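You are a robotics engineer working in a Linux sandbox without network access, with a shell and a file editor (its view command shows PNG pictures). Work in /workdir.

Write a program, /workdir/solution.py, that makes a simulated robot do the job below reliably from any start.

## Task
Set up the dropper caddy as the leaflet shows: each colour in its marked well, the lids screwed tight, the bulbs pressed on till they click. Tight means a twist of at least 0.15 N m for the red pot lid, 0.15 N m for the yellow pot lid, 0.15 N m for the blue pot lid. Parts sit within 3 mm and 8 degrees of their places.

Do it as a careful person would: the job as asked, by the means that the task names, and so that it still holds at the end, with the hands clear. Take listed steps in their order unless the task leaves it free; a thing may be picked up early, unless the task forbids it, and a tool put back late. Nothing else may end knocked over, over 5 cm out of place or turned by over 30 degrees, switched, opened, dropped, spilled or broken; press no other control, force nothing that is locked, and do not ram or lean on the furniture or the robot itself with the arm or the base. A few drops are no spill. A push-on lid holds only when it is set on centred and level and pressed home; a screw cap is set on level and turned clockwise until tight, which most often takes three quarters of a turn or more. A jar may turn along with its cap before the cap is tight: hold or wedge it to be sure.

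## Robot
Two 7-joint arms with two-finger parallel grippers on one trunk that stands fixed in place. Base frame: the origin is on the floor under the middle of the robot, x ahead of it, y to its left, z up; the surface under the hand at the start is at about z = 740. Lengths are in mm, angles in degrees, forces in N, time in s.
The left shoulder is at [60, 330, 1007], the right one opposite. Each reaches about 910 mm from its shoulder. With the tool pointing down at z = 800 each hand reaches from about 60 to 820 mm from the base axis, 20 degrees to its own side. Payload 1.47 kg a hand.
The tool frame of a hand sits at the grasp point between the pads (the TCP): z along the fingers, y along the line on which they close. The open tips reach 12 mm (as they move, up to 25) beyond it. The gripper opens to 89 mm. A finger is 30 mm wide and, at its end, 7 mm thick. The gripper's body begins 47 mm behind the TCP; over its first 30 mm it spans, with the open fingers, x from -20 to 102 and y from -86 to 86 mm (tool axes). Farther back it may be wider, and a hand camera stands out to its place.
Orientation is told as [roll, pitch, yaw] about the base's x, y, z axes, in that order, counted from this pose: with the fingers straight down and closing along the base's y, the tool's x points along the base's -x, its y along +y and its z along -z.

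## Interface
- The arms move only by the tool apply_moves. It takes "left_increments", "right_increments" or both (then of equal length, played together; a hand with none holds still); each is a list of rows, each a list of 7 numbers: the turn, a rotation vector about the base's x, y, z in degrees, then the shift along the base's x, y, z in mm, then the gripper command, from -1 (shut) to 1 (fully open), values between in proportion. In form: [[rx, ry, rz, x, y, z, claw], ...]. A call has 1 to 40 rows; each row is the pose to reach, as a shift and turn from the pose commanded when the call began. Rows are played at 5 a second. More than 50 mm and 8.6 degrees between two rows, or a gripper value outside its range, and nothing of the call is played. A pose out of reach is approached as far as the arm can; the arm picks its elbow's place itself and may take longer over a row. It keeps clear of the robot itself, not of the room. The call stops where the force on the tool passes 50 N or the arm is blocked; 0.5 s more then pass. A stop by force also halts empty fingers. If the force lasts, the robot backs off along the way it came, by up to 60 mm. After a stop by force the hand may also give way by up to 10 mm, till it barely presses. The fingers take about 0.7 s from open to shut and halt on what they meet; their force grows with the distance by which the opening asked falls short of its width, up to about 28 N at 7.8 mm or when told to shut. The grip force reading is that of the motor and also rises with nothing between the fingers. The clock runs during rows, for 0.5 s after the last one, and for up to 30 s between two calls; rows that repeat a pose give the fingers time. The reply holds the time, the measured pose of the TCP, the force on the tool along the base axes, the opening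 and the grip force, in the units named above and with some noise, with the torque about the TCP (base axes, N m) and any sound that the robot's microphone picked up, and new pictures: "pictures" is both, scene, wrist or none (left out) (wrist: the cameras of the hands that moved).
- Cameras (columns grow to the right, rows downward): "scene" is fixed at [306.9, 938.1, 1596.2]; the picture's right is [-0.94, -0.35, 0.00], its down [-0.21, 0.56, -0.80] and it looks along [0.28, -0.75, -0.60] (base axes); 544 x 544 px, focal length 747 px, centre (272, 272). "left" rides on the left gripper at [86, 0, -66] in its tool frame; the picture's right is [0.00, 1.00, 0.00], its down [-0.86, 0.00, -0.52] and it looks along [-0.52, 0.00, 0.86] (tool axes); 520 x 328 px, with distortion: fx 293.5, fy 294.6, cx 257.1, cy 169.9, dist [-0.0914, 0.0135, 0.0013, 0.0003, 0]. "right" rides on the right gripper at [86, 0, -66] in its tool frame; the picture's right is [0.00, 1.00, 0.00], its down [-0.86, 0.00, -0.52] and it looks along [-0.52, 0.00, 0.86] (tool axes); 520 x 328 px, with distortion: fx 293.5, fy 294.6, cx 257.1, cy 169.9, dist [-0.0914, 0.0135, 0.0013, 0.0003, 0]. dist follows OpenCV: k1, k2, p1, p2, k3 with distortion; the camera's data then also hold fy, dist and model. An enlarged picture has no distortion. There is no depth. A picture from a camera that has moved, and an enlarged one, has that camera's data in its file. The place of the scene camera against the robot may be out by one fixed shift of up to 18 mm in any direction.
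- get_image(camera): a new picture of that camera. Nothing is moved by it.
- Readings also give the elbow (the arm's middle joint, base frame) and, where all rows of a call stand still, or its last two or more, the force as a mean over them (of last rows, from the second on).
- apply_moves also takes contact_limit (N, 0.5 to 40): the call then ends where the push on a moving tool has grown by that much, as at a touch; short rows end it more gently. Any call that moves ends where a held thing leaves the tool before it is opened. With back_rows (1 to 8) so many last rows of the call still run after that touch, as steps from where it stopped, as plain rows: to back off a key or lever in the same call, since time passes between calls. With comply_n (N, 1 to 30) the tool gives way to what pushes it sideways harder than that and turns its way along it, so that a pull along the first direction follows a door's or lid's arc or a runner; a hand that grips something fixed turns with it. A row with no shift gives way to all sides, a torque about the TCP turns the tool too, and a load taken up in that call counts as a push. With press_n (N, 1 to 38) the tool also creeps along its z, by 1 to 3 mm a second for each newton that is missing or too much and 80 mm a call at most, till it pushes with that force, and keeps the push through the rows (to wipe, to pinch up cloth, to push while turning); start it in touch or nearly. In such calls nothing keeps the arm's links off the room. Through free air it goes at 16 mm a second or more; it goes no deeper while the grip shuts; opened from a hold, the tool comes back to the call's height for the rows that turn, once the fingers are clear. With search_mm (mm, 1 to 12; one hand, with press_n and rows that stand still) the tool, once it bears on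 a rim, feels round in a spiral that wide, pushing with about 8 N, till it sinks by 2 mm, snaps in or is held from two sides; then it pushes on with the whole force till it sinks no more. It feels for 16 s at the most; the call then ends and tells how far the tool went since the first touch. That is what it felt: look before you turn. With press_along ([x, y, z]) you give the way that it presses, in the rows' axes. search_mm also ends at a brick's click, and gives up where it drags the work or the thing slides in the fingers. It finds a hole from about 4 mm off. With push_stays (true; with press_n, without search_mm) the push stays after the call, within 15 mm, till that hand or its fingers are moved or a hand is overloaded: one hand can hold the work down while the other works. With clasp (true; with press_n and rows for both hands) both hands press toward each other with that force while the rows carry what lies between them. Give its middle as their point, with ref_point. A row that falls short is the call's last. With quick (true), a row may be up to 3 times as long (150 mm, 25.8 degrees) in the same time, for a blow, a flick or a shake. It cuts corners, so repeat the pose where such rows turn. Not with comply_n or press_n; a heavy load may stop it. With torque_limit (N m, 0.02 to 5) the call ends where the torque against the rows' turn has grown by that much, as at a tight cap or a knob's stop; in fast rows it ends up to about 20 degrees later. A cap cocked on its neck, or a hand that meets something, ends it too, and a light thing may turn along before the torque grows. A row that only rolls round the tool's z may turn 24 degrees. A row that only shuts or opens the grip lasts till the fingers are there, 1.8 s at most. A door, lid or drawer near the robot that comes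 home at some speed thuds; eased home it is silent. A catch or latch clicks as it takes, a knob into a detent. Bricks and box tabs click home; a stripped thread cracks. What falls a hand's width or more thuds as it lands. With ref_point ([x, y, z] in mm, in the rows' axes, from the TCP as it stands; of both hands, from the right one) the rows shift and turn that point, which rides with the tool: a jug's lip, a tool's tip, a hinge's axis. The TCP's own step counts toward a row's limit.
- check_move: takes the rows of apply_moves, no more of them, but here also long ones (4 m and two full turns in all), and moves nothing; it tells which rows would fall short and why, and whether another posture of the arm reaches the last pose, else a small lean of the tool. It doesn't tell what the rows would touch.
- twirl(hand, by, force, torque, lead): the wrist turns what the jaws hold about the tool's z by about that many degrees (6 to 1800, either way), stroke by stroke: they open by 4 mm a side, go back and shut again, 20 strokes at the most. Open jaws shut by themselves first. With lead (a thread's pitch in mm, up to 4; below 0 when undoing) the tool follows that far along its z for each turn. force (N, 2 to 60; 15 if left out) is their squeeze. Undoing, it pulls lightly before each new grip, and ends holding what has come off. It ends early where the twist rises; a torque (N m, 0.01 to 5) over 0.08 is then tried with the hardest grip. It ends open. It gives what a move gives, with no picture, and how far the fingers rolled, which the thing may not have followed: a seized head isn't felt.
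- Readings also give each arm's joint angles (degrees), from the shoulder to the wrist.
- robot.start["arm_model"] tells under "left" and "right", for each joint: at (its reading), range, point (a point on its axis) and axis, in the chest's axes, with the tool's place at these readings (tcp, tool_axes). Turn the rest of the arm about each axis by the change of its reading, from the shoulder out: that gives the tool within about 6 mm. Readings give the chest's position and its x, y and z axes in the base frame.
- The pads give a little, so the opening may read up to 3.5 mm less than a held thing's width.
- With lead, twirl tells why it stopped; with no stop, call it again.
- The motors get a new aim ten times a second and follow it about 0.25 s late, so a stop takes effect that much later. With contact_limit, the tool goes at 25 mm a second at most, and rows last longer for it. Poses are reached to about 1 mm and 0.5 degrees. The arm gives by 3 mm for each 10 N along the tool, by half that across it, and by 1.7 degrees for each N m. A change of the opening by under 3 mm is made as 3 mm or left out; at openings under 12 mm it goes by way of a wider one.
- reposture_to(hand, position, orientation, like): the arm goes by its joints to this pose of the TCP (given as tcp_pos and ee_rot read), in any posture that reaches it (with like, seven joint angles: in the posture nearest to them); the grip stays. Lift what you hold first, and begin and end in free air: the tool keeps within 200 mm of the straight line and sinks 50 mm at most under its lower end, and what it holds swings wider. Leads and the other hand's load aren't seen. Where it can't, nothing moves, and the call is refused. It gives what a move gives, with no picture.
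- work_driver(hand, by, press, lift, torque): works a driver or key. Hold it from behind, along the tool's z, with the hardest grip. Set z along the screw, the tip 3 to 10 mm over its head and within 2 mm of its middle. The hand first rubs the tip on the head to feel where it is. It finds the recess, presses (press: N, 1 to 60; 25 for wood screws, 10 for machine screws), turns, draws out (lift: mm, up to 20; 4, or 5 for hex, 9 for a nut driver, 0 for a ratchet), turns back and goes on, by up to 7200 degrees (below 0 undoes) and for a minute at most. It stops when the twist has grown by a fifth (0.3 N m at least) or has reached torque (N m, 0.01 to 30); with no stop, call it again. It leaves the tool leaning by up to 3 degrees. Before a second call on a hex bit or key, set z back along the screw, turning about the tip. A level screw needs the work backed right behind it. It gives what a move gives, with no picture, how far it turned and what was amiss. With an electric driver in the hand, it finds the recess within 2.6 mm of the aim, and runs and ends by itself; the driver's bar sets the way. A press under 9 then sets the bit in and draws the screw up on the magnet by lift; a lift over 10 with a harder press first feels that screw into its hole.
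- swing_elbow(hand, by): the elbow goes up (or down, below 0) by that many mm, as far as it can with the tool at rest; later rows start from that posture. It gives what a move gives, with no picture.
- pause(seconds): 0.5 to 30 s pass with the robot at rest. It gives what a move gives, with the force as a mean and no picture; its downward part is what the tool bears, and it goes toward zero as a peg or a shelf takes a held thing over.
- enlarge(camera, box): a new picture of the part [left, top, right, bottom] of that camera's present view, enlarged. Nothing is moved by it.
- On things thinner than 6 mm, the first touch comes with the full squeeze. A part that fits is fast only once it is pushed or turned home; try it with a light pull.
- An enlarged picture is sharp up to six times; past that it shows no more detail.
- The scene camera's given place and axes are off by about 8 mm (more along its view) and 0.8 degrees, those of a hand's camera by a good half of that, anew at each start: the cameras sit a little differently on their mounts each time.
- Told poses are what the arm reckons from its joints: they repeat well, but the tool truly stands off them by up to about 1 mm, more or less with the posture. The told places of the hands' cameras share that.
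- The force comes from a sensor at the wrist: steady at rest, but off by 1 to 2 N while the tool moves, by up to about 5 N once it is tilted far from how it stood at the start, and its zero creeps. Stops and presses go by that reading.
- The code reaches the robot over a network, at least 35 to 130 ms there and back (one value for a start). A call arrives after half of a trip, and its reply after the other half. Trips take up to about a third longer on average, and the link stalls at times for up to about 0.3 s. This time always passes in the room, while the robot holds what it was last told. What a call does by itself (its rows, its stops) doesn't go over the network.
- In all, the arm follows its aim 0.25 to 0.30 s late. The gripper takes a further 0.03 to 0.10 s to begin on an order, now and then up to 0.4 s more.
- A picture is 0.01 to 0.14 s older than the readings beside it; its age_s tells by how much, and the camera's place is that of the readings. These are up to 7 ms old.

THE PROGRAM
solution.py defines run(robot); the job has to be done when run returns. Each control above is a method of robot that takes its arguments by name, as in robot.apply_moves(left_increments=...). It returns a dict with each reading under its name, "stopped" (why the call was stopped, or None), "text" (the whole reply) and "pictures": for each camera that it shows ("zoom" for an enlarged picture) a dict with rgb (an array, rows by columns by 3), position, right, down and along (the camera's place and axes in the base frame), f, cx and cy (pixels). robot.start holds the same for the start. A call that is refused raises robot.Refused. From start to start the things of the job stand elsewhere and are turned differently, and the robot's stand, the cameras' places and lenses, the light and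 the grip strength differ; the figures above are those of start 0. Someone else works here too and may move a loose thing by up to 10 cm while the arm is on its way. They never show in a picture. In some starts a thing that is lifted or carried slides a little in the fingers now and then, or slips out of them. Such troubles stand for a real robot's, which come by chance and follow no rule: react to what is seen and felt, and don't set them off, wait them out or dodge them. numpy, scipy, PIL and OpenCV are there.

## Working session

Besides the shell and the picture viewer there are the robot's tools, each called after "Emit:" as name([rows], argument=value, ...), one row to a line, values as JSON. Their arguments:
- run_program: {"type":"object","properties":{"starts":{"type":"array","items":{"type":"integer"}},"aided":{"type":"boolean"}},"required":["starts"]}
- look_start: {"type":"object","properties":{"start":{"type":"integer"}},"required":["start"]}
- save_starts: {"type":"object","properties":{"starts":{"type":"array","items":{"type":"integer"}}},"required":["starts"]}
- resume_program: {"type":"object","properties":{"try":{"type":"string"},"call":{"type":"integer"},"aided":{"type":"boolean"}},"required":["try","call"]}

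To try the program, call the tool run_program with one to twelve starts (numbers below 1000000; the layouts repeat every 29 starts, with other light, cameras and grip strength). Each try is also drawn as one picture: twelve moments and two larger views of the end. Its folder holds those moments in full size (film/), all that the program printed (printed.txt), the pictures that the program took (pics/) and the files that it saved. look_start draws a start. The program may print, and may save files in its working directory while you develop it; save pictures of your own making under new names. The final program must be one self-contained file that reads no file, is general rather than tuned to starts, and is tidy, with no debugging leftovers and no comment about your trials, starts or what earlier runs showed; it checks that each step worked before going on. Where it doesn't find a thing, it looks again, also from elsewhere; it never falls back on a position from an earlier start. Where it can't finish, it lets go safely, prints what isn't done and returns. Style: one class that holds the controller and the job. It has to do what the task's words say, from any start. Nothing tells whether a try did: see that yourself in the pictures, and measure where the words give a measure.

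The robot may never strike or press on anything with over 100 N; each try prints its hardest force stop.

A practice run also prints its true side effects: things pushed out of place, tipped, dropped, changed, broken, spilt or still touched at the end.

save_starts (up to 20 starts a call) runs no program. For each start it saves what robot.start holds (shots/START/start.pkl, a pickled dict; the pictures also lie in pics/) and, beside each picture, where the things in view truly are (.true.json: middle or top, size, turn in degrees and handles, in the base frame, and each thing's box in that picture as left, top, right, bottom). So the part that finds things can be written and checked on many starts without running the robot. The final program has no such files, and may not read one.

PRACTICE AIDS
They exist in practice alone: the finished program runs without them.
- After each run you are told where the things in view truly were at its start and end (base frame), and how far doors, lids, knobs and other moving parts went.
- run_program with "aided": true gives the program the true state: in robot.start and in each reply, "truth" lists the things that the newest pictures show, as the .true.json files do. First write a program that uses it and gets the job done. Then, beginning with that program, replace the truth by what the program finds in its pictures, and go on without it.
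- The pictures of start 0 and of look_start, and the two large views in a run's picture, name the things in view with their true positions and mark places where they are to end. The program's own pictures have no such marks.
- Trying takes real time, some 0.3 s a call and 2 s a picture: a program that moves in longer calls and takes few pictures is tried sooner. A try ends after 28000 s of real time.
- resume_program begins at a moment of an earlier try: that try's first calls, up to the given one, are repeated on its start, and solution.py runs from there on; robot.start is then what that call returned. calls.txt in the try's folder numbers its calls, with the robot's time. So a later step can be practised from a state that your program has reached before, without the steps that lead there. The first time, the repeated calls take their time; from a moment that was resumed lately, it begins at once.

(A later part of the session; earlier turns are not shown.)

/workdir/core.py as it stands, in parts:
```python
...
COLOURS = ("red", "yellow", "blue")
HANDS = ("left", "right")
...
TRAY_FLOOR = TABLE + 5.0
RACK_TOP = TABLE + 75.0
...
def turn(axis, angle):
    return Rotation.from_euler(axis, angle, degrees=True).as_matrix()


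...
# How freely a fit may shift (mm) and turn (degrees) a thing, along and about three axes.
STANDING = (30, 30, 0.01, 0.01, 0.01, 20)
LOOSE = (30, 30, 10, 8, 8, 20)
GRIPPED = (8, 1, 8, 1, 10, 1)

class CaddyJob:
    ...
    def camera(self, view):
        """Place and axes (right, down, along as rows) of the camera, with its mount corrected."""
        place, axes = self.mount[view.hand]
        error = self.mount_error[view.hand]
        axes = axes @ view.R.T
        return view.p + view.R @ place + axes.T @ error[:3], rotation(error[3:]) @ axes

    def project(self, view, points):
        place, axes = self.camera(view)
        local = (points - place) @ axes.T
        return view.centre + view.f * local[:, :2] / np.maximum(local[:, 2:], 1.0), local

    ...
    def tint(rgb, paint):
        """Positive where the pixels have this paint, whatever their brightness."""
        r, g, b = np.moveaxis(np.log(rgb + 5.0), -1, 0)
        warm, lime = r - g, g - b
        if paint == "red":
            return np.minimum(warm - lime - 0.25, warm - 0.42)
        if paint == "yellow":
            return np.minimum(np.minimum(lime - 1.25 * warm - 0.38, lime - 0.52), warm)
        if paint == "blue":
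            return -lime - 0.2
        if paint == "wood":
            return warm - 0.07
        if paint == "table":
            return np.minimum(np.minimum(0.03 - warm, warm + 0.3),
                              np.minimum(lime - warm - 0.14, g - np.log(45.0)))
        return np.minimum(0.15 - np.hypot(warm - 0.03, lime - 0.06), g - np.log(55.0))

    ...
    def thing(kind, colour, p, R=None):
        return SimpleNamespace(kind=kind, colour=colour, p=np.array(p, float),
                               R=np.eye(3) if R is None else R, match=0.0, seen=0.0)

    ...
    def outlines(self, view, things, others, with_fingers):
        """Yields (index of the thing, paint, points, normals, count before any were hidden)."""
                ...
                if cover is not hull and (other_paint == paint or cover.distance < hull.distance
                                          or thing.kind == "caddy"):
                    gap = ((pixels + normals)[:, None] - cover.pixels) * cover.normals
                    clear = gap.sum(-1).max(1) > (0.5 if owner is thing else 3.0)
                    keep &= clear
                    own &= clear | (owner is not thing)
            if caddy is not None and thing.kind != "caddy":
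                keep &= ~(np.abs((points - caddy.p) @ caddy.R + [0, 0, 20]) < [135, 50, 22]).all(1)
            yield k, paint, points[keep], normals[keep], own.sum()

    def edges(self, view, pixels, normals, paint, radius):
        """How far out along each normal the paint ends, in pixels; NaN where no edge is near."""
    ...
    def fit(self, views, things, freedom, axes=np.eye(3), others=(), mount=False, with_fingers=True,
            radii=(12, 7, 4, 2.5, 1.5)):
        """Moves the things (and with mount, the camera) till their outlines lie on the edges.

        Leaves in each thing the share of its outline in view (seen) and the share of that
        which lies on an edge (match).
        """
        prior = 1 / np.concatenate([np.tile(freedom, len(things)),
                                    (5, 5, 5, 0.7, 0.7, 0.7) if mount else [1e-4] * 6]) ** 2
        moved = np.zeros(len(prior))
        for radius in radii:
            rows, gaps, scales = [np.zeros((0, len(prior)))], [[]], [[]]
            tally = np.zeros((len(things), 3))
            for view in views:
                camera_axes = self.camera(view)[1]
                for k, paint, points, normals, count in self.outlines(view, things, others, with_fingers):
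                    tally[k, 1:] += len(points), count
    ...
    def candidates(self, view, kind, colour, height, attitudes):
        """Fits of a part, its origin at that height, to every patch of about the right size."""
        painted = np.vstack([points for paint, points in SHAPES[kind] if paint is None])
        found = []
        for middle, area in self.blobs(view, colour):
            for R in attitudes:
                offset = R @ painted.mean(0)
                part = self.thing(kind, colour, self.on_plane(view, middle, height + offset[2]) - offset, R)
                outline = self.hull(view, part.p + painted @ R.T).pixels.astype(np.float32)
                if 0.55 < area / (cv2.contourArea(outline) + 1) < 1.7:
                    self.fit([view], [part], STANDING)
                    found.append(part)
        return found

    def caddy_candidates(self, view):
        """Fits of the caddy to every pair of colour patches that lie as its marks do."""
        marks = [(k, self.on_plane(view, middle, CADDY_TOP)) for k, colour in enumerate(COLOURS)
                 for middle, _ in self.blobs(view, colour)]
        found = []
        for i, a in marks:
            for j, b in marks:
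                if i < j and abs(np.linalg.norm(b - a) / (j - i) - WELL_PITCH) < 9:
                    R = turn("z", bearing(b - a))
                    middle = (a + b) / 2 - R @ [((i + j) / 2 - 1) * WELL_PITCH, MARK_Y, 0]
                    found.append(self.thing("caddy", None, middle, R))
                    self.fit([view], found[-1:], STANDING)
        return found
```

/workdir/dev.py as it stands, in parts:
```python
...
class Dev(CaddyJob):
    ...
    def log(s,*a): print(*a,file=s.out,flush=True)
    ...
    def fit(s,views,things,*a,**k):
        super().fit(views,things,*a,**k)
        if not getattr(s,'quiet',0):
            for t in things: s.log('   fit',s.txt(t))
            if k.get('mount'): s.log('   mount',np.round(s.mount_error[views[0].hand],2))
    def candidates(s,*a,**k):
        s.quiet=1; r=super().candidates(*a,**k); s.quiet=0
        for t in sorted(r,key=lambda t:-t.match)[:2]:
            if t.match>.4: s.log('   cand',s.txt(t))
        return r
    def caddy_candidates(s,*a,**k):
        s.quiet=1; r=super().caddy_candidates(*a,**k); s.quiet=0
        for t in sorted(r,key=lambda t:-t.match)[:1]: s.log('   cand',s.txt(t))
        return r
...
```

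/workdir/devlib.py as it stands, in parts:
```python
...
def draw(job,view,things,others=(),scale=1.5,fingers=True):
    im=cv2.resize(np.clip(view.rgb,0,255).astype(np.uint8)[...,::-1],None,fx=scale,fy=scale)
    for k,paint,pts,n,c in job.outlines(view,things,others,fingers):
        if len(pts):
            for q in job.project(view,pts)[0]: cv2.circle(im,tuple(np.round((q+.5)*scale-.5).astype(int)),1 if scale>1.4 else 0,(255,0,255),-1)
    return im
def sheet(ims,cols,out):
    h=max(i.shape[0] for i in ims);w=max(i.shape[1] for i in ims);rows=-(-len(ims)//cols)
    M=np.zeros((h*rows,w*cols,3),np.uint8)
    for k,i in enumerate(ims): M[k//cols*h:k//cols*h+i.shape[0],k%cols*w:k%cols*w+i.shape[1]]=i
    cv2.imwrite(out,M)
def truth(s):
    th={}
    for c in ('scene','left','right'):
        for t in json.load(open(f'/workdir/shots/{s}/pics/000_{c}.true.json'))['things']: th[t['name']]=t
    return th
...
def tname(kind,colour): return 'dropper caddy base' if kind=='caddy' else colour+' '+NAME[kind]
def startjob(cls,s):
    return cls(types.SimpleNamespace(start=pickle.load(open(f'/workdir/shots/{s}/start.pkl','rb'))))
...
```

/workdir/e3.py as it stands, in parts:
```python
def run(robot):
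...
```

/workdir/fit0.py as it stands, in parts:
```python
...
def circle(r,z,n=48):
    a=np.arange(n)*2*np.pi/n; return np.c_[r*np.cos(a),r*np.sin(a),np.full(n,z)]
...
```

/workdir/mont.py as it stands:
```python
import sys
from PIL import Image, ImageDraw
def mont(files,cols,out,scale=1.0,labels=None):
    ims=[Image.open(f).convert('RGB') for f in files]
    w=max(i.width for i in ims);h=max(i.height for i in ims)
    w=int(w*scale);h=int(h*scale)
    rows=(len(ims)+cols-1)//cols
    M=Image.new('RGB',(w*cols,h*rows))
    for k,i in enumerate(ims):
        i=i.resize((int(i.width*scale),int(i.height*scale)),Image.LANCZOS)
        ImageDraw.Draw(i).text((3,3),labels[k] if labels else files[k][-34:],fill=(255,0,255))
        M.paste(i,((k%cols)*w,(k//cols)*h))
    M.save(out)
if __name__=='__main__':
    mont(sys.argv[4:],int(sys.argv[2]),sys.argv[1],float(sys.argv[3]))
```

Emit:
run_program(starts=[0,2,11,13], aided=true)

```text
start 0: the program ran to its end; ended at 62 s after 32 calls; force stops 0; side effects: none; picture: runs/007_start0/film.png
truly, at the start (base frame, mm): dropper caddy base middle [711.0, -8.0, 756.0], turned -8.0 degrees; red dye pot middle [613.0, 311.0, 779.0], turned -71.0 degrees; red dropper stem middle [761.0, -300.0, 796.0], turned -90.0 degrees; yellow dye pot middle [700.0, 335.0, 779.0], turned -81.0 degrees; yellow dropper stem middle [761.0, -238.0, 796.0], turned -90.0 degrees; blue dye pot middle [526.0, 288.0, 779.0], turned -72.0 degrees; blue dropper stem middle [761.0, -176.0, 796.0], turned -90.0 degrees; red pot lid middle [723.0, 249.0, 756.0], turned -75.0 degrees; red dropper bulb middle [585.0, -238.0, 769.0], turned -90.0 degrees; yellow pot lid middle [549.0, 203.0, 756.0], turned -75.0 degrees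; yellow dropper bulb middle [650.0, -193.0, 769.0], turned -90.0 degrees; blue pot lid middle [636.0, 226.0, 756.0], turned -75.0 degrees; blue dropper bulb middle [650.0, -283.0, 769.0], turned -90.0 degrees; pot tray middle [624.0, 270.0, 750.0], turned -75.0 degrees; yellow dough bead middle [619.0, -413.0, 762.0], turned -82.0 degrees; dropper tray middle [675.0, -238.0, 777.0], turned -90.0 degrees
truly, at the end (base frame, mm): dropper caddy base middle [711.0, -8.0, 756.0], turned -8.0 degrees; red dye pot middle [613.0, 311.0, 779.0], turned -71.0 degrees; red dropper stem middle [761.0, -300.0, 796.0], turned -90.0 degrees; yellow dye pot middle [700.0, 335.0, 779.0], turned -81.0 degrees; yellow dropper stem middle [761.0, -238.0, 796.0], turned -90.0 degrees; blue dye pot middle [526.0, 288.0, 779.0], turned -72.0 degrees; blue dropper stem middle [761.0, -176.0, 796.0], turned -90.0 degrees; red pot lid middle [723.0, 249.0, 756.0], turned -75.0 degrees; red dropper bulb middle [585.0, -238.0, 769.0], turned -90.0 degrees; yellow pot lid middle [549.0, 203.0, 756.0], turned -75.0 degrees; yellow dropper bulb middle [650.0, -193.0, 769.0], turned -90.0 degrees; blue pot lid middle [636.0, 226.0, 756.0], turned -75.0 degrees; blue dropper bulb middle [650.0, -283.0, 769.0], turned -90.0 degrees; dropper tray middle [675.0, -238.0, 777.0], turned -90.0 degrees; yellow dough bead middle [619.0, -413.0, 762.0], turned -82.0 degrees; green dough bead middle [692.0, -415.0, 762.0], turned -176.0 degrees

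start 2: the program ran to its end; ended at 58 s after 30 calls; force stops 0; side effects: none; picture: runs/007_start2/film.png
truly, at the start (base frame, mm): dropper caddy base middle [608.0, 89.0, 756.0], turned 176.0 degrees; red dye pot middle [553.0, 344.0, 779.0], turned -101.0 degrees; red dropper stem middle [665.0, -239.0, 796.0], turned -88.0 degrees; yellow dye pot middle [640.0, 321.0, 779.0], turned -111.0 degrees; yellow dropper stem middle [663.0, -177.0, 796.0], turned -88.0 degrees; blue dye pot middle [466.0, 368.0, 779.0], turned -102.0 degrees; blue dropper stem middle [661.0, -115.0, 796.0], turned -88.0 degrees; red pot lid middle [616.0, 236.0, 756.0], turned -105.0 degrees; red dropper bulb middle [487.0, -183.0, 769.0], turned -88.0 degrees; yellow pot lid middle [443.0, 283.0, 756.0], turned -105.0 degrees; yellow dropper bulb middle [551.0, -136.0, 769.0], turned -88.0 degrees; blue pot lid middle [530.0, 259.0, 756.0], turned -105.0 degrees; blue dropper bulb middle [554.0, -226.0, 769.0], turned -88.0 degrees; pot tray middle [541.0, 303.0, 750.0], turned -105.0 degrees; dropper tray middle [577.0, -180.0, 777.0], turned -88.0 degrees; yellow dough bead middle [518.0, -363.0, 762.0], turned -82.0 degrees
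truly, at the end (base frame, mm): dropper caddy base middle [608.0, 89.0, 756.0], turned 176.0 degrees; red dye pot middle [553.0, 344.0, 779.0], turned -101.0 degrees; red dropper stem middle [665.0, -239.0, 796.0], turned -88.0 degrees; yellow dye pot middle [640.0, 321.0, 779.0], turned -111.0 degrees; yellow dropper stem middle [663.0, -177.0, 796.0], turned -88.0 degrees; blue dye pot middle [466.0, 368.0, 779.0], turned -102.0 degrees; blue dropper stem middle [661.0, -115.0, 796.0], turned -88.0 degrees; red pot lid middle [616.0, 236.0, 756.0], turned -105.0 degrees; red dropper bulb middle [487.0, -183.0, 769.0], turned -88.0 degrees; yellow pot lid middle [443.0, 283.0, 756.0], turned -105.0 degrees; yellow dropper bulb middle [551.0, -136.0, 769.0], turned -88.0 degrees; blue pot lid middle [530.0, 259.0, 756.0], turned -105.0 degrees; blue dropper bulb middle [554.0, -226.0, 769.0], turned -88.0 degrees; dropper tray middle [577.0, -180.0, 777.0], turned -88.0 degrees; yellow dough bead middle [518.0, -363.0, 762.0], turned -82.0 degrees; green dough bead middle [592.0, -365.0, 762.0], turned -176.0 degrees

start 11: the program ran to its end; ended at 54 s after 26 calls; force stops 0; side effects: none; picture: runs/007_start11/film.png
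truly, at the start (base frame, mm): dropper caddy base middle [597.0, -53.0, 756.0], turned -179.0 degrees; red dye pot middle [563.0, 193.0, 779.0], turned -95.0 degrees; red dropper stem middle [671.0, -341.0, 796.0], turned -98.0 degrees; yellow dye pot middle [652.0, 180.0, 779.0], turned -105.0 degrees; yellow dropper stem middle [679.0, -279.0, 796.0], turned -98.0 degrees; blue dye pot middle [474.0, 207.0, 779.0], turned -96.0 degrees; blue dropper stem middle [687.0, -218.0, 796.0], turned -98.0 degrees; red pot lid middle [639.0, 93.0, 756.0], turned -99.0 degrees; red dropper bulb middle [504.0, -256.0, 769.0], turned -98.0 degrees; yellow pot lid middle [461.0, 120.0, 756.0], turned -99.0 degrees; yellow dropper bulb middle [575.0, -220.0, 769.0], turned -98.0 degrees; blue pot lid middle [550.0, 106.0, 756.0], turned -99.0 degrees; blue dropper bulb middle [563.0, -309.0, 769.0], turned -98.0 degrees; pot tray middle [557.0, 151.0, 750.0], turned -99.0 degrees; dropper tray middle [594.0, -268.0, 777.0], turned -98.0 degrees; yellow dough bead middle [519.0, -513.0, 762.0], turned -82.0 degrees
truly, at the end (base frame, mm): dropper caddy base middle [597.0, -53.0, 756.0], turned -179.0 degrees; red dye pot middle [563.0, 193.0, 779.0], turned -95.0 degrees; red dropper stem middle [671.0, -341.0, 796.0], turned -98.0 degrees; yellow dye pot middle [652.0, 180.0, 779.0], turned -105.0 degrees; yellow dropper stem middle [679.0, -279.0, 796.0], turned -98.0 degrees; blue dye pot middle [474.0, 207.0, 779.0], turned -96.0 degrees; blue dropper stem middle [687.0, -218.0, 796.0], turned -98.0 degrees; red pot lid middle [639.0, 93.0, 756.0], turned -99.0 degrees; red dropper bulb middle [504.0, -256.0, 769.0], turned -98.0 degrees; yellow pot lid middle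 [461.0, 120.0, 756.0], turned -99.0 degrees; yellow dropper bulb middle [575.0, -220.0, 769.0], turned -98.0 degrees; blue pot lid middle [550.0, 106.0, 756.0], turned -99.0 degrees; blue dropper bulb middle [563.0, -309.0, 769.0], turned -98.0 degrees; dropper tray middle [594.0, -268.0, 777.0], turned -98.0 degrees; yellow dough bead middle [519.0, -513.0, 762.0], turned -82.0 degrees; green dough bead middle [592.0, -515.0, 762.0], turned -176.0 degrees

start 13: the program crashed; ended at 21 s after 9 calls; force stops 0; side effects: none; picture: runs/007_start13/film.png
truly, at the start (base frame, mm): dropper caddy base middle [586.0, 175.0, 756.0], turned -3.0 degrees; red dye pot middle [669.0, 432.0, 779.0], turned -88.0 degrees; red dropper stem middle [753.0, -178.0, 796.0], turned -85.0 degrees; yellow dye pot middle [759.0, 428.0, 779.0], turned -98.0 degrees; yellow dropper stem middle [748.0, -117.0, 796.0], turned -85.0 degrees; blue dye pot middle [579.0, 435.0, 779.0], turned -89.0 degrees; blue dropper stem middle [742.0, -55.0, 796.0], turned -85.0 degrees; red pot lid middle [755.0, 340.0, 756.0], turned -92.0 degrees; red dropper bulb middle [572.0, -133.0, 769.0], turned -85.0 degrees; yellow pot lid middle [575.0, 347.0, 756.0], turned -92.0 degrees; yellow dropper bulb middle [633.0, -82.0, 769.0], turned -85.0 degrees; blue pot lid middle [665.0, 344.0, 756.0], turned -92.0 degrees; blue dropper bulb middle [641.0, -172.0, 769.0], turned -85.0 degrees; blue dough bead middle [564.0, -396.0, 762.0], turned -129.0 degrees; counting frame base middle [633.0, -630.0, 758.0], turned -90.0 degrees; blue dough bead middle [643.0, -398.0, 762.0], turned 12.0 degrees
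truly, at the end (base frame, mm): dropper caddy base middle [586.0, 175.0, 756.0], turned -3.0 degrees; red dye pot middle [669.0, 432.0, 779.0], turned -88.0 degrees; red dropper stem middle [753.0, -178.0, 796.0], turned -85.0 degrees; yellow dye pot middle [759.0, 428.0, 779.0], turned -98.0 degrees; yellow dropper stem middle [748.0, -117.0, 796.0], turned -85.0 degrees; blue dye pot middle [579.0, 435.0, 779.0], turned -89.0 degrees; blue dropper stem middle [742.0, -55.0, 796.0], turned -85.0 degrees; red pot lid middle [755.0, 340.0, 756.0], turned -92.0 degrees; red dropper bulb middle [572.0, -133.0, 769.0], turned -85.0 degrees; yellow pot lid middle [575.0, 347.0, 756.0], turned -92.0 degrees; yellow dropper bulb middle [633.0, -82.0, 769.0], turned -85.0 degrees; blue pot lid middle [665.0, 344.0, 756.0], turned -92.0 degrees; blue dropper bulb middle [641.0, -172.0, 769.0], turned -85.0 degrees; pot tray middle [667.0, 389.0, 750.0], turned -92.0 degrees; dropper caddy leaflet middle [947.0, 89.0, 873.0], turned -91.0 degrees; bead tray middle [678.0, -355.0, 750.0], turned -90.0 degrees
Traceback (most recent call last):
  File "solution.py", line 512, in run
    v.append(j.overview('left',*(j.things['caddy',None].p[:2]-[70,0])))
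                                 ~~~~~~~~^^^^^^^^^^^^^^
KeyError: ('caddy', None)
```

```bash
cd /workdir; for d in $(ls -d runs/* | tail -4); do echo $d; grep 'fit\|mount' $d/trace.txt | cut -c7-130 | sed 's/tilt 0.0//; s/ z\[.*\] yaw/ yaw/; s/tilt 0//'; done
```

```text
runs/007_start0
 red pot [613.6, 311.6, 745.0] yaw 18.8  match 0.64 seen 0.74 true [613.0, 311.0] yaw -71.0 
 yellow pot [701.1, 334.9, 745.0] yaw 9.3  match 0.77 seen 0.38 true [700.0, 335.0] yaw -81.0 
 red lid [723.7, 249.5, 745.0] yaw -0.0  match 1.00 seen 0.54 true [723.0, 249.0] yaw -75.0 
 yellow lid [549.4, 203.2, 745.0] yaw 0.8  match 0.87 seen 0.92 true [549.0, 203.0] yaw -75.0 
 blue lid [636.6, 226.3, 745.0] yaw -19.1  match 0.86 seen 0.98 true [636.0, 226.0] yaw -75.0 
  caddy [711.7, -9.1, 772.0] yaw -7.6  match 0.88 seen 0.34 true [711.0, -8.0] yaw -8.0 
nt [ 2.43  3.44 -9.31 -0.18  0.05  0.71]
 red stem [761.2, -299.5, 815.0] yaw -0.9  match 0.66 seen 0.20 true [761.0, -300.0] yaw -90.0 tilt 
 yellow stem [761.1, -237.1, 815.0] yaw 2.4  match 0.65 seen 0.23 true [761.0, -238.0] yaw -90.0 til
 blue stem [762.1, -175.5, 815.0] yaw -1.4  match 0.78 seen 0.17 true [761.0, -176.0] yaw -90.0 tilt
 red bulb [585.3, -237.4, 745.0] yaw -7.7  match 1.00 seen 1.00 true [585.0, -238.0] yaw -90.0 tilt 
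 yellow bulb [650.5, -192.2, 745.0] yaw 0.8  match 0.96 seen 1.00 true [650.0, -193.0] yaw -90.0 til
 blue bulb [650.4, -282.7, 745.0] yaw 5.3  match 1.00 seen 1.00 true [650.0, -283.0] yaw -90.0 tilt 
  caddy [711.3, -7.6, 772.0] yaw -7.5  match 0.95 seen 0.37 true [711.0, -8.0] yaw -8.0 
nt [-0.54  0.   -8.52  0.07  0.22  0.13]
runs/007_start11
 red pot [563.4, 194.1, 745.0] yaw 85.5  match 0.63 seen 0.76 true [563.0, 193.0] yaw -95.0 
 yellow pot [652.9, 180.9, 745.0] yaw 75.2  match 0.68 seen 0.42 true [652.0, 180.0] yaw -105.0 tilt
 red lid [640.1, 93.2, 745.0] yaw -4.7  match 0.98 seen 0.68 true [639.0, 93.0] yaw -99.0 
 yellow lid [461.5, 120.2, 745.0] yaw -1.3  match 0.90 seen 0.74 true [461.0, 120.0] yaw -99.0 tilt 
 blue lid [550.7, 106.8, 745.0] yaw 2.1  match 0.86 seen 0.81 true [550.0, 106.0] yaw -99.0 
  caddy [597.8, -53.0, 772.0] yaw -178.7  match 0.85 seen 0.34 true [597.0, -53.0] yaw -179.0 
nt [ 0.55  3.25 -7.14  0.29  0.32 -0.72]
 red stem [672.5, -339.1, 815.0] yaw -2.6  match 0.78 seen 0.11 true [671.0, -341.0] yaw -98.0 tilt 
 yellow stem [680.0, -277.2, 815.0] yaw -1.6  match 0.72 seen 0.12 true [679.0, -279.0] yaw -98.0 ti
 blue stem [689.3, -216.5, 815.0] yaw -1.8  match 0.71 seen 0.08 true [687.0, -218.0] yaw -98.0 tilt
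 red bulb [505.4, -255.5, 745.0] yaw 4.4  match 0.98 seen 1.00 true [504.0, -256.0] yaw -98.0 
 yellow bulb [575.5, -219.0, 745.0] yaw -1.4  match 0.85 seen 0.89 true [575.0, -220.0] yaw -98.0 ti
 blue bulb [564.4, -308.5, 745.0] yaw 5.2  match 0.97 seen 1.00 true [563.0, -309.0] yaw -98.0 tilt 
  caddy [597.3, -51.5, 772.0] yaw -178.2  match 0.80 seen 0.22 true [597.0, -53.0] yaw -179.0 
nt [-4.93 -4.91  7.57  0.52 -0.11 -0.01]
runs/007_start13
runs/007_start2
 red pot [552.6, 345.5, 745.0] yaw -10.9  match 0.71 seen 0.65 true [553.0, 344.0] yaw -101.0 
 yellow pot [639.5, 321.9, 745.0] yaw -20.8  match 0.88 seen 0.54 true [640.0, 321.0] yaw -111.0 til
 blue pot [465.6, 368.8, 745.0] yaw -12.2  match 0.64 seen 0.80 true [466.0, 368.0] yaw -102.0 tilt 
 red lid [616.8, 236.8, 745.0] yaw -3.9  match 0.96 seen 0.69 true [616.0, 236.0] yaw -105.0 
 yellow lid [442.7, 283.7, 745.0] yaw 0.2  match 0.83 seen 0.80 true [443.0, 283.0] yaw -105.0 tilt 
 blue lid [529.8, 260.3, 745.0] yaw 3.0  match 0.91 seen 0.89 true [530.0, 259.0] yaw -105.0 
  caddy [608.4, 89.7, 772.0] yaw 176.3  match 0.87 seen 0.41 true [608.0, 89.0] yaw 176.0 
nt [-0.65  1.29  1.83  0.32  0.4  -0.44]
 red stem [665.1, -238.7, 815.0] yaw 1.5  match 0.71 seen 0.29 true [665.0, -239.0] yaw -88.0 
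 yellow stem [662.9, -176.7, 815.0] yaw -3.2  match 0.69 seen 0.46 true [663.0, -177.0] yaw -88.0 ti
 blue stem [661.2, -115.0, 815.0] yaw 3.6  match 0.71 seen 0.31 true [661.0, -115.0] yaw -88.0 tilt 
 red bulb [487.3, -182.7, 745.0] yaw -0.8  match 1.00 seen 0.91 true [487.0, -183.0] yaw -88.0 tilt 
 yellow bulb [550.7, -135.5, 745.0] yaw 5.0  match 0.95 seen 0.95 true [551.0, -136.0] yaw -88.0 til
 blue bulb [553.8, -225.6, 745.0] yaw -4.7  match 1.00 seen 1.00 true [554.0, -226.0] yaw -88.0 tilt
  caddy [607.4, 89.3, 772.0] yaw 176.2  match 0.89 seen 0.27 true [608.0, 89.0] yaw 176.0 
nt [ -1.84   0.05 -12.86   0.34   0.44   0.05]
```

```bash
cd /workdir; cat >> devlib.py <<'EOF'
def load(cls,run):
    s=int(run.rstrip('/').split('start')[-1]); D=pickle.load(open(run+'/views.pkl','rb'))
    job=startjob(cls,s%29 if s%29<20 else 0); job.mount=D['mount']; job.mount_error={k:v.copy() for k,v in D['err'].items()}
    job.things={k:types.SimpleNamespace(**t) for k,t in D['things'].items()}
    V=[types.SimpleNamespace(**{**v,'rgb':v['rgb'].astype(np.float32)}) for v in D['views']]
    for v in V: v.things={k:types.SimpleNamespace(**t) for k,t in v.things.items()}
    return job,V
EOF
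grep -h 'cand\|snap' runs/007_start13/trace.txt | cut -c1-120; cat > t2.py <<'EOF'
from core import *; from devlib import *
ims=[]
for r,ix in(('runs/007_start13',(0,1)),('runs/007_start11',(0,1,5,6))):
    job,V=load(CaddyJob,r)
    for i in ix: ims.append(draw(job,V[i],list(job.things.values()),scale=1.4))
sheet(ims,2,'v/a.png')
EOF
python3 t2.py
```

```text
#3 snap left view 0
   cand  caddy [585.9, 181.6, 772.0] yaw -3.8 tilt 0.0 match 0.35 seen 0.95 true [586.0, 175.0] z[740.0, 772.0] yaw -3.0
   cand blue lid [663.5, 343.0, 745.0] yaw 1.8 tilt 0.0 match 0.59 seen 1.00 true [665.0, 344.0] z[745.0, 767.0] yaw -92
   cand red lid [750.6, 339.0, 745.0] yaw 1.1 tilt 0.0 match 0.78 seen 1.00 true [755.0, 340.0] z[745.0, 767.0] yaw -92.
   cand yellow lid [577.5, 347.2, 745.0] yaw -0.3 tilt 0.0 match 0.55 seen 1.00 true [575.0, 347.0] z[745.0, 767.0] yaw 
   cand blue pot [581.9, 431.0, 745.0] yaw 5.6 tilt 0.0 match 0.55 seen 1.00 true [579.0, 435.0] z[745.0, 813.0] yaw -89
   cand blue pot [582.0, 431.1, 745.0] yaw 3.1 tilt 0.0 match 0.53 seen 1.00 true [579.0, 435.0] z[745.0, 813.0] yaw -89
   cand yellow pot [755.0, 424.5, 745.0] yaw -7.5 tilt 0.0 match 0.58 seen 1.00 true [759.0, 428.0] z[745.0, 813.0] yaw 
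   cand yellow pot [755.1, 424.2, 745.0] yaw 77.8 tilt 0.0 match 0.56 seen 1.00 true [759.0, 428.0] z[745.0, 813.0] yaw 
#5 snap left view 1
   cand  caddy [586.0, 174.4, 772.0] yaw -4.1 tilt 0.0 match 0.33 seen 0.91 true [586.0, 175.0] z[740.0, 772.0] yaw -3.0
   cand yellow lid [579.2, 342.9, 745.0] yaw -1.8 tilt 0.0 match 0.87 seen 1.00 true [575.0, 347.0] z[745.0, 767.0] yaw 
   cand yellow lid [565.5, -307.9, 745.0] yaw 2.9 tilt 0.0 match 0.78 seen 0.59 true [575.0, 347.0] z[745.0, 767.0] yaw 
#7 snap left view 2
   cand  caddy [582.3, 184.2, 772.0] yaw -3.9 tilt 0.0 match 0.35 seen 0.90 true [586.0, 175.0] z[740.0, 772.0] yaw -3.0
   cand blue pot [575.4, 433.9, 745.0] yaw 1.3 tilt 0.0 match 0.48 seen 1.00 true [579.0, 435.0] z[745.0, 813.0] yaw -89
   cand blue pot [575.5, 434.0, 745.0] yaw 89.6 tilt 0.0 match 0.48 seen 1.00 true [579.0, 435.0] z[745.0, 813.0] yaw -8
   cand red pot [665.0, 429.8, 745.0] yaw 88.9 tilt 0.0 match 0.54 seen 0.69 true [669.0, 432.0] z[745.0, 813.0] yaw -88
   cand red pot [664.2, 431.2, 745.0] yaw 7.0 tilt 0.0 match 0.44 seen 0.69 true [669.0, 432.0] z[745.0, 813.0] yaw -88.
#9 snap left view 3
   cand  caddy [585.8, 181.9, 772.0] yaw -3.1 tilt 0.0 match 0.35 seen 0.73 true [586.0, 175.0] z[740.0, 772.0] yaw -3.0
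   cand red pot [671.9, 427.9, 745.0] yaw 2.9 tilt 0.0 match 0.42 seen 1.00 true [669.0, 432.0] z[745.0, 813.0] yaw -88.
```

View /workdir/v/a.png

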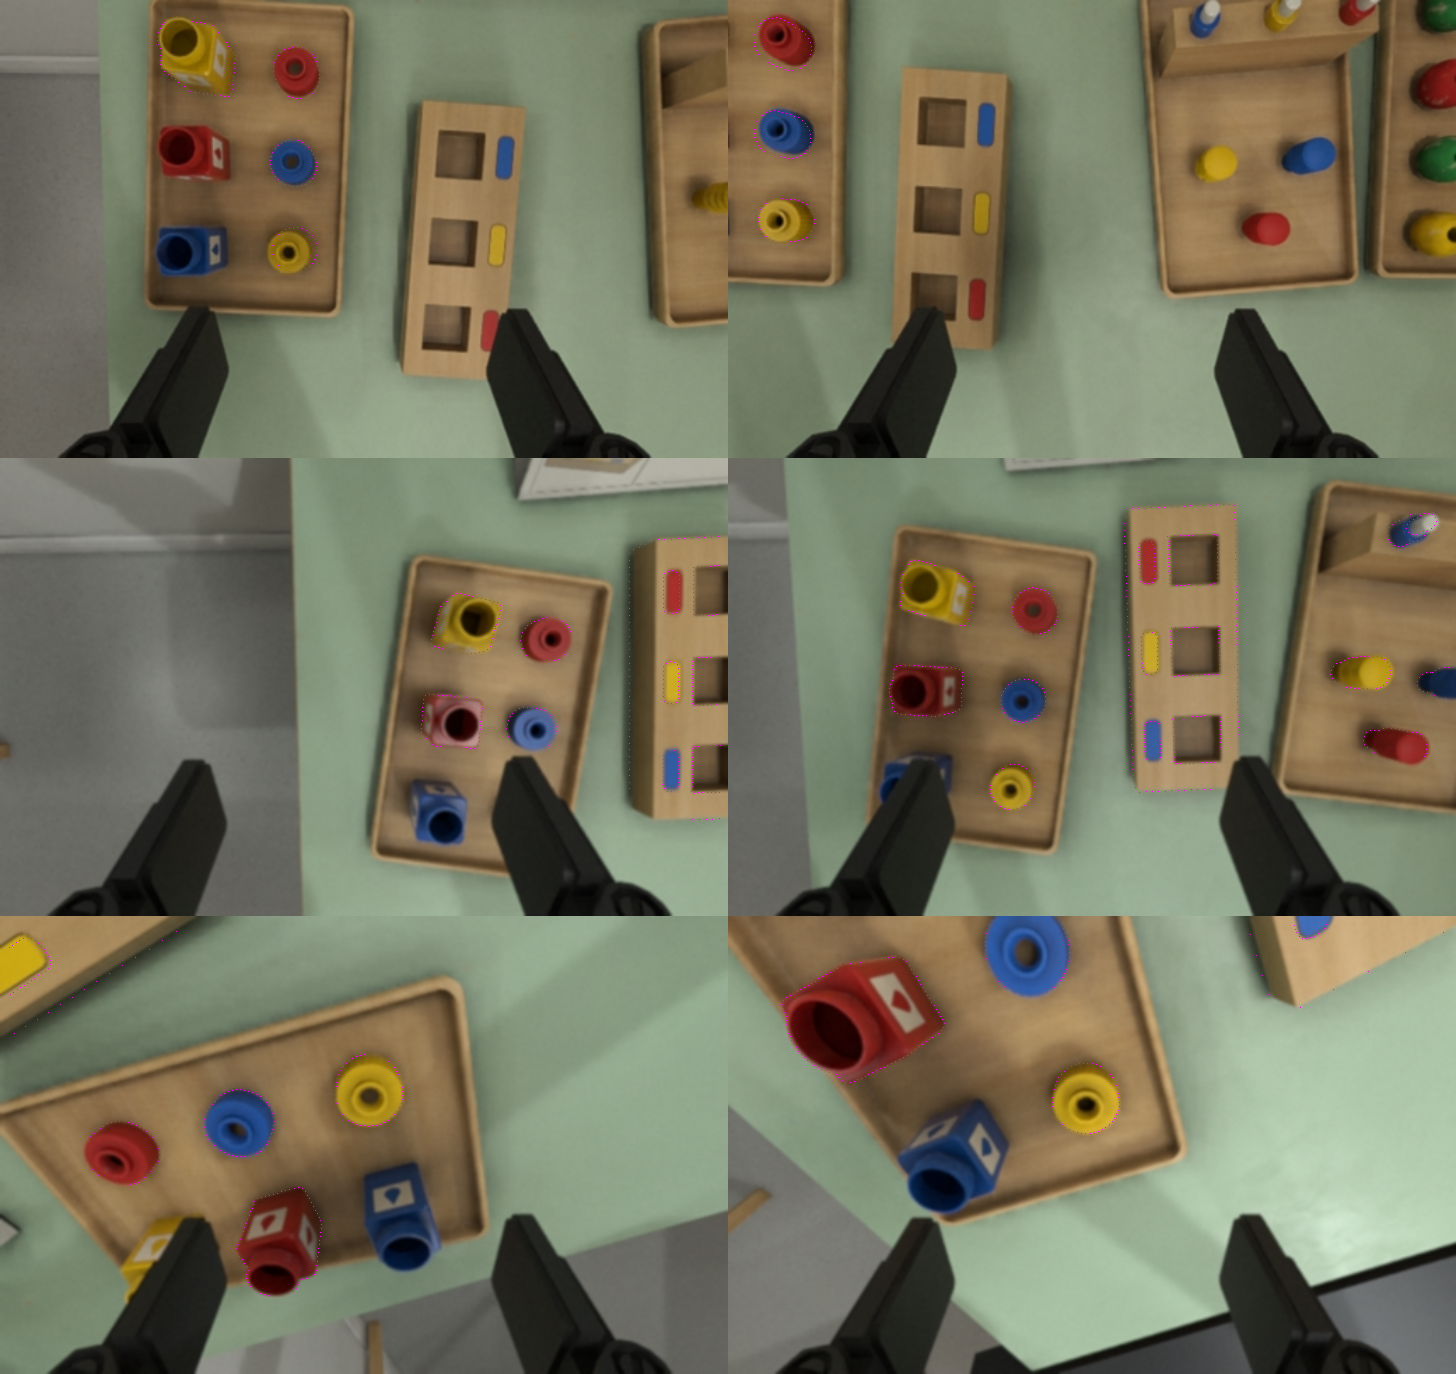

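```bash
cd /workdir; cat >> devlib.py <<'EOF'
def crop(job,view,things,others=(),fingers=True,size=300):
    O=[o for o in job.outlines(view,things,others,fingers) if len(o[2])]
    if not O: return np.zeros((size,size,3),np.uint8)
    P=np.vstack([job.project(view,o[2])[0] for o in O]); c=(P.min(0)+P.max(0))/2; h=(P.max(0)-P.min(0)).max()/2*1.15+4; k=size/2/h
    M=np.array([[k,0,size/2-k*c[0]],[0,k,size/2-k*c[1]]])
    im=cv2.warpAffine(np.clip(view.rgb,0,255).astype(np.uint8)[...,::-1],M,(size,size),flags=cv2.INTER_CUBIC)
    for _,paint,pts,n,_ in O:
        q,l=job.project(view,pts); pm=view.f/l[:,2].mean(); g=job.edges(view,q,n,paint,max(2,2.5*pm))
        for a,b,nn in zip(q,g,n):
            f=lambda z:tuple(np.round(z*k+M[:,2]).astype(int).tolist())
            col=(0,0,0) if np.isnan(b) else (0,255,0) if abs(b)<max(1,.7*pm) else (255,0,255)
            cv2.circle(im,f(a),1,col,-1)
            if not np.isnan(b): cv2.line(im,f(a),f(a+b*nn),col,1)
    return im
EOF
cat > t2.py <<'EOF'
from core import *; from devlib import *
ims=[]
for r,ix in(('runs/007_start2',(0,1,2,3,4,5)),('runs/007_start0',(0,4,5,6))):
    job,V=load(CaddyJob,r)
    for i in ix: ims.append(crop(job,V[i],[job.things['pot','red']]))
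for r in ('runs/007_start2','runs/007_start0','runs/007_start11'):
    job,V=load(CaddyJob,r); v=[v for v in V if v.hand=='right'][0]
    for c in COLOURS[:2]: ims.append(crop(job,v,[job.things['stem',c]]))
sheet(ims[:15],5,'v/a.png')
EOF
python3 t2.py
```

```text
(no output)
```

View /workdir/v/a.png

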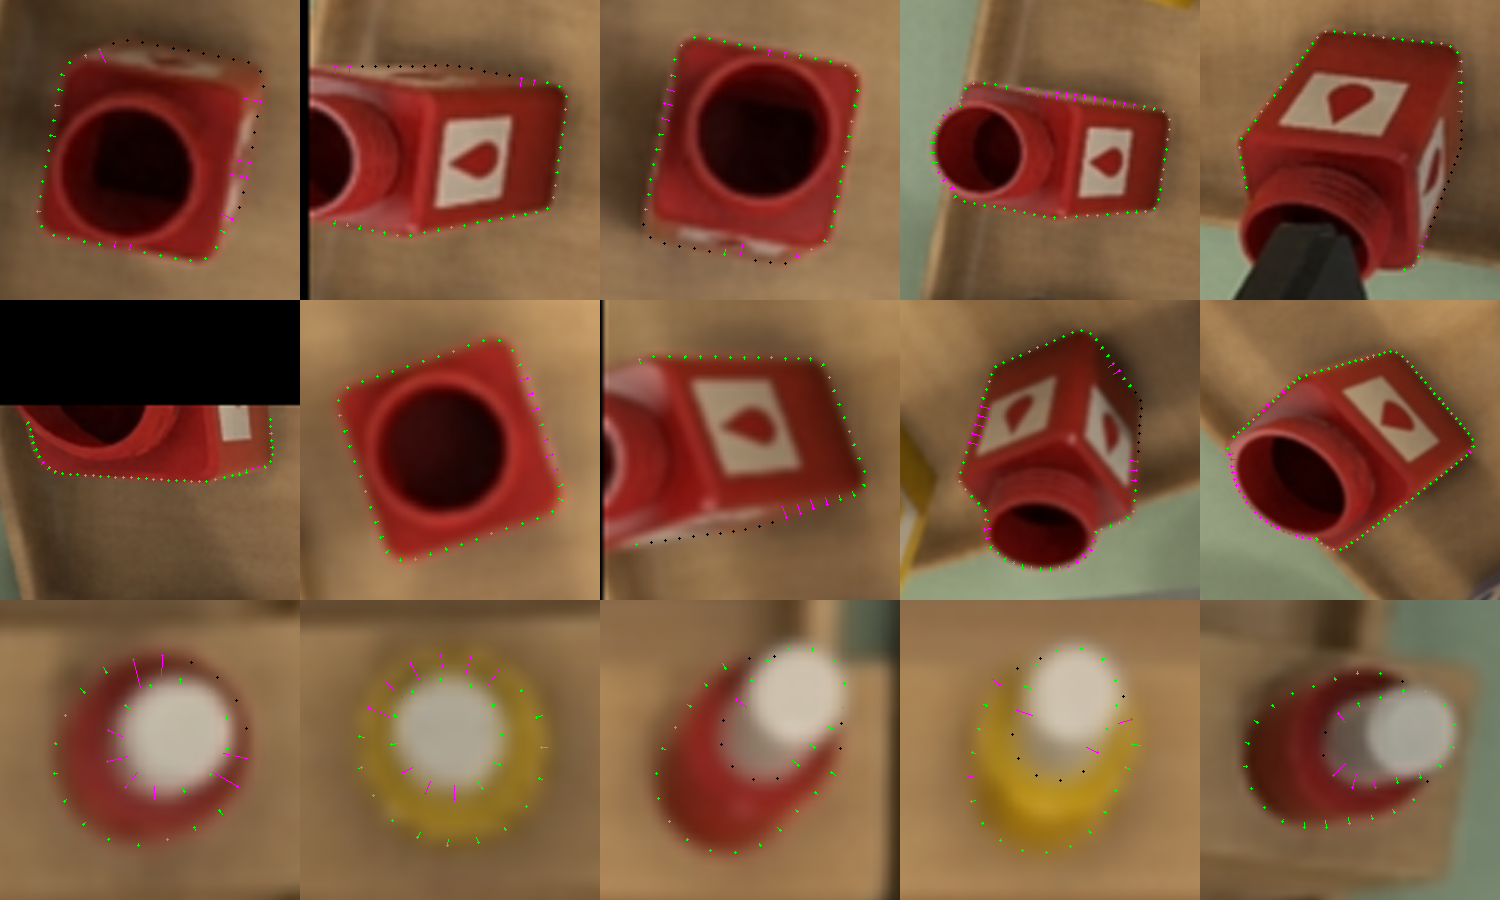

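```bash
cd /workdir; python3 - <<'EOF'
s=open('core.py').read()
s=s.replace('np.minimum(warm - lime - 0.25, warm - 0.42)','np.minimum(warm - lime - 0.18, warm - 0.24)')
s=s.replace('''        return np.minimum(0.15 - np.hypot(warm - 0.03, lime - 0.06), g - np.log(55.0))''','''        return np.minimum(np.minimum(0.21 - np.hypot(warm - 0.05, lime - 0.09), 0.19 - lime + warm),
                          g - np.log(55.0))''')
s=s.replace('''            yield k, paint, points[keep], normals[keep], own.sum()''','''            if thing.kind == "pot":
                local = (points - thing.p) @ thing.R
                sight = (self.camera(view)[0] - points) @ thing.R
                facing = (np.sign(local) * sight / np.linalg.norm(sight, axis=1)[:, None])[:, :2]
                glares = ((np.abs(local[:, :2]) > 20) & (facing > 0.02) & (facing < 0.3)).any(1)
                keep &= ~glares
                own &= ~glares
            yield k, paint, points[keep], normals[keep], own.sum()''')
s=s.replace('''STANDING = (30, 30, 0.01, 0.01, 0.01, 20)
''','''STANDING = (30, 30, 0.01, 0.01, 0.01, 20)
UPRIGHT = (30, 30, 5, 0.01, 0.01, 20)
''')
s=s.replace('self.fit([view], [part], STANDING)','self.fit([view], [part], UPRIGHT)').replace('self.fit([view], found[-1:], STANDING)','self.fit([view], found[-1:], UPRIGHT)')
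s=s.replace('(5, 5, 5, 0.7, 0.7, 0.7)','(5, 5, 12, 0.7, 0.7, 0.7)')
open('core.py','w').write(s)
EOF
cat > t3.py <<'EOF'
from core import *; from devlib import *
import sys,glob
for r in sys.argv[1:]:
    job,V=load(CaddyJob,r); job.things={}
    for h in HANDS: job.mount_error[h][:]=0
    T=truth(int(r.split('start')[-1]))
    for i,v in enumerate(V):
        if v.p[2]<960: continue
        out=[]
        for kind in (('pot','lid') if v.hand=='left' else ('stem','bulb'))+('caddy',):
            o=[]
            for c in (COLOURS if kind!='caddy' else [None]):
                C=job.caddy_candidates(v) if kind=='caddy' else job.candidates(v,kind,c,RACK_TOP if kind=='stem' else TRAY_FLOOR,[turn('z',a) for a in((0,30,60) if kind=='pot' else (0,))])
                tp=np.array(T[tname(kind,c)]['centre'][:2])
                good=[x.match for x in C if np.linalg.norm(x.p[:2]-tp)<18]; bad=[x.match for x in C if np.linalg.norm(x.p[:2]-tp)>=18 and x.seen>.5]
                o.append('%2d/%2d'%(99*max(good+[0]),99*max(bad+[0])))
            out.append(kind+' '+' '.join(o))
        print(r[-3:],i,' | '.join(out))
EOF
python3 t3.py runs/007*
```

```text
rt0 0 pot 77/ 0 91/ 0 99/ 0 | lid 99/30 33/ 0 72/33 | caddy 85/10
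rt0 1 pot 61/ 0 99/ 0 53/ 0 | lid 99/18 84/23 63/24 | caddy 99/13
rt0 2 pot 99/ 0  0/ 0 75/ 0 | lid  0/ 0 82/61 58/34 | caddy  0/11
rt0 3 pot 99/29 99/ 0 54/ 0 | lid 99/26 75/18 53/29 | caddy 84/11
rt0 4 pot 94/ 0  0/ 0 85/ 0 | lid 99/36 99/60 90/20 | caddy 99/14
rt0 8 stem 79/21 67/19 68/20 | bulb 99/31 99/36 99/32 | caddy 98/ 8
rt0 9 stem  0/ 9  0/11  0/ 0 | bulb 99/31 99/40 99/33 | caddy 98/15
rt0 10 stem  0/19  0/ 0  0/24 | bulb 99/ 0 99/24 99/38 | caddy  0/10
rt0 11 stem 52/20 58/13 62/24 | bulb 99/40 99/54 99/35 | caddy 98/ 9
t11 0 pot 67/ 0 91/ 0 95/ 0 | lid 99/26  0/ 0 53/34 | caddy 82/10
t11 1 pot 84/ 0 99/ 0  0/ 0 | lid 99/26 81/33 84/ 0 | caddy 86/11
t11 2 pot 76/ 0 55/ 0 56/ 0 | lid 99/ 0 88/ 0 75/30 | caddy  0/11
t11 3 pot 99/ 0 42/ 0  0/ 0 | lid 99/ 0  0/29  0/25 | caddy 77/12
t11 4 pot 84/ 0 78/ 0 68/ 0 | lid 99/33 91/49 84/28 | caddy 98/14
t11 8 stem 90/11 60/14 66/ 0 | bulb 92/23 99/22 99/22 | caddy 96/11
t13 0 pot 73/ 0 92/25 61/ 0 | lid 99/ 0 63/ 0 66/35 | caddy 86/13
t13 1 pot  0/ 0  0/ 0  0/ 0 | lid 99/90 88/81 99/26 | caddy 93/11
t13 2 pot 99/ 0  0/23 99/ 0 | lid  0/ 0 61/ 0 60/25 | caddy 86/16
t13 3 pot 61/ 0 99/ 0  0/ 0 | lid 99/ 0 75/ 0 75/ 0 | caddy 92/12
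rt2 0 pot 99/29 99/ 0 63/ 0 | lid 93/ 0 87/ 0 66/33 | caddy 93/14
rt2 1 pot 99/ 0 96/ 0 20/18 | lid 99/49 99/46 99/41 | caddy 98/15
rt2 2 pot 93/ 0 88/ 0 99/ 0 | lid 90/ 0 32/ 0 79/24 | caddy 86/17
rt2 3 pot 96/ 0 99/ 0 91/ 0 | lid 99/31 99/42 96/15 | caddy 97/13
rt2 7 stem 61/24 74/12 55/21 | bulb 99/39 99/ 0 99/38 | caddy 98/10
rt2 8 stem 76/36 66/ 8 56/35 | bulb 99/36 99/62 99/33 | caddy 87/16
rt2 9 stem 94/19 79/ 0 78/26 | bulb 99/48 99/29 99/47 | caddy  0/ 8
rt2 10 stem 73/ 0 53/30  0/21 | bulb 99/42 74/49 99/39 | caddy  0/ 8
```

```bash
cd /workdir; cat > t2.py <<'EOF'
from core import *; from devlib import *
ims=[]
for r,ix in(('runs/007_start0',(0,3)),('runs/007_start2',(0,2))):
    job,V=load(CaddyJob,r)
    for i in ix:
        for k in(('lid','yellow'),('lid','blue'),('pot','blue')):
            if k in job.things: ims.append(crop(job,V[i],[job.things[k]]))
sheet(ims[:10],5,'v/a.png')
EOF
python3 t2.py
```

```text
(no output)
```

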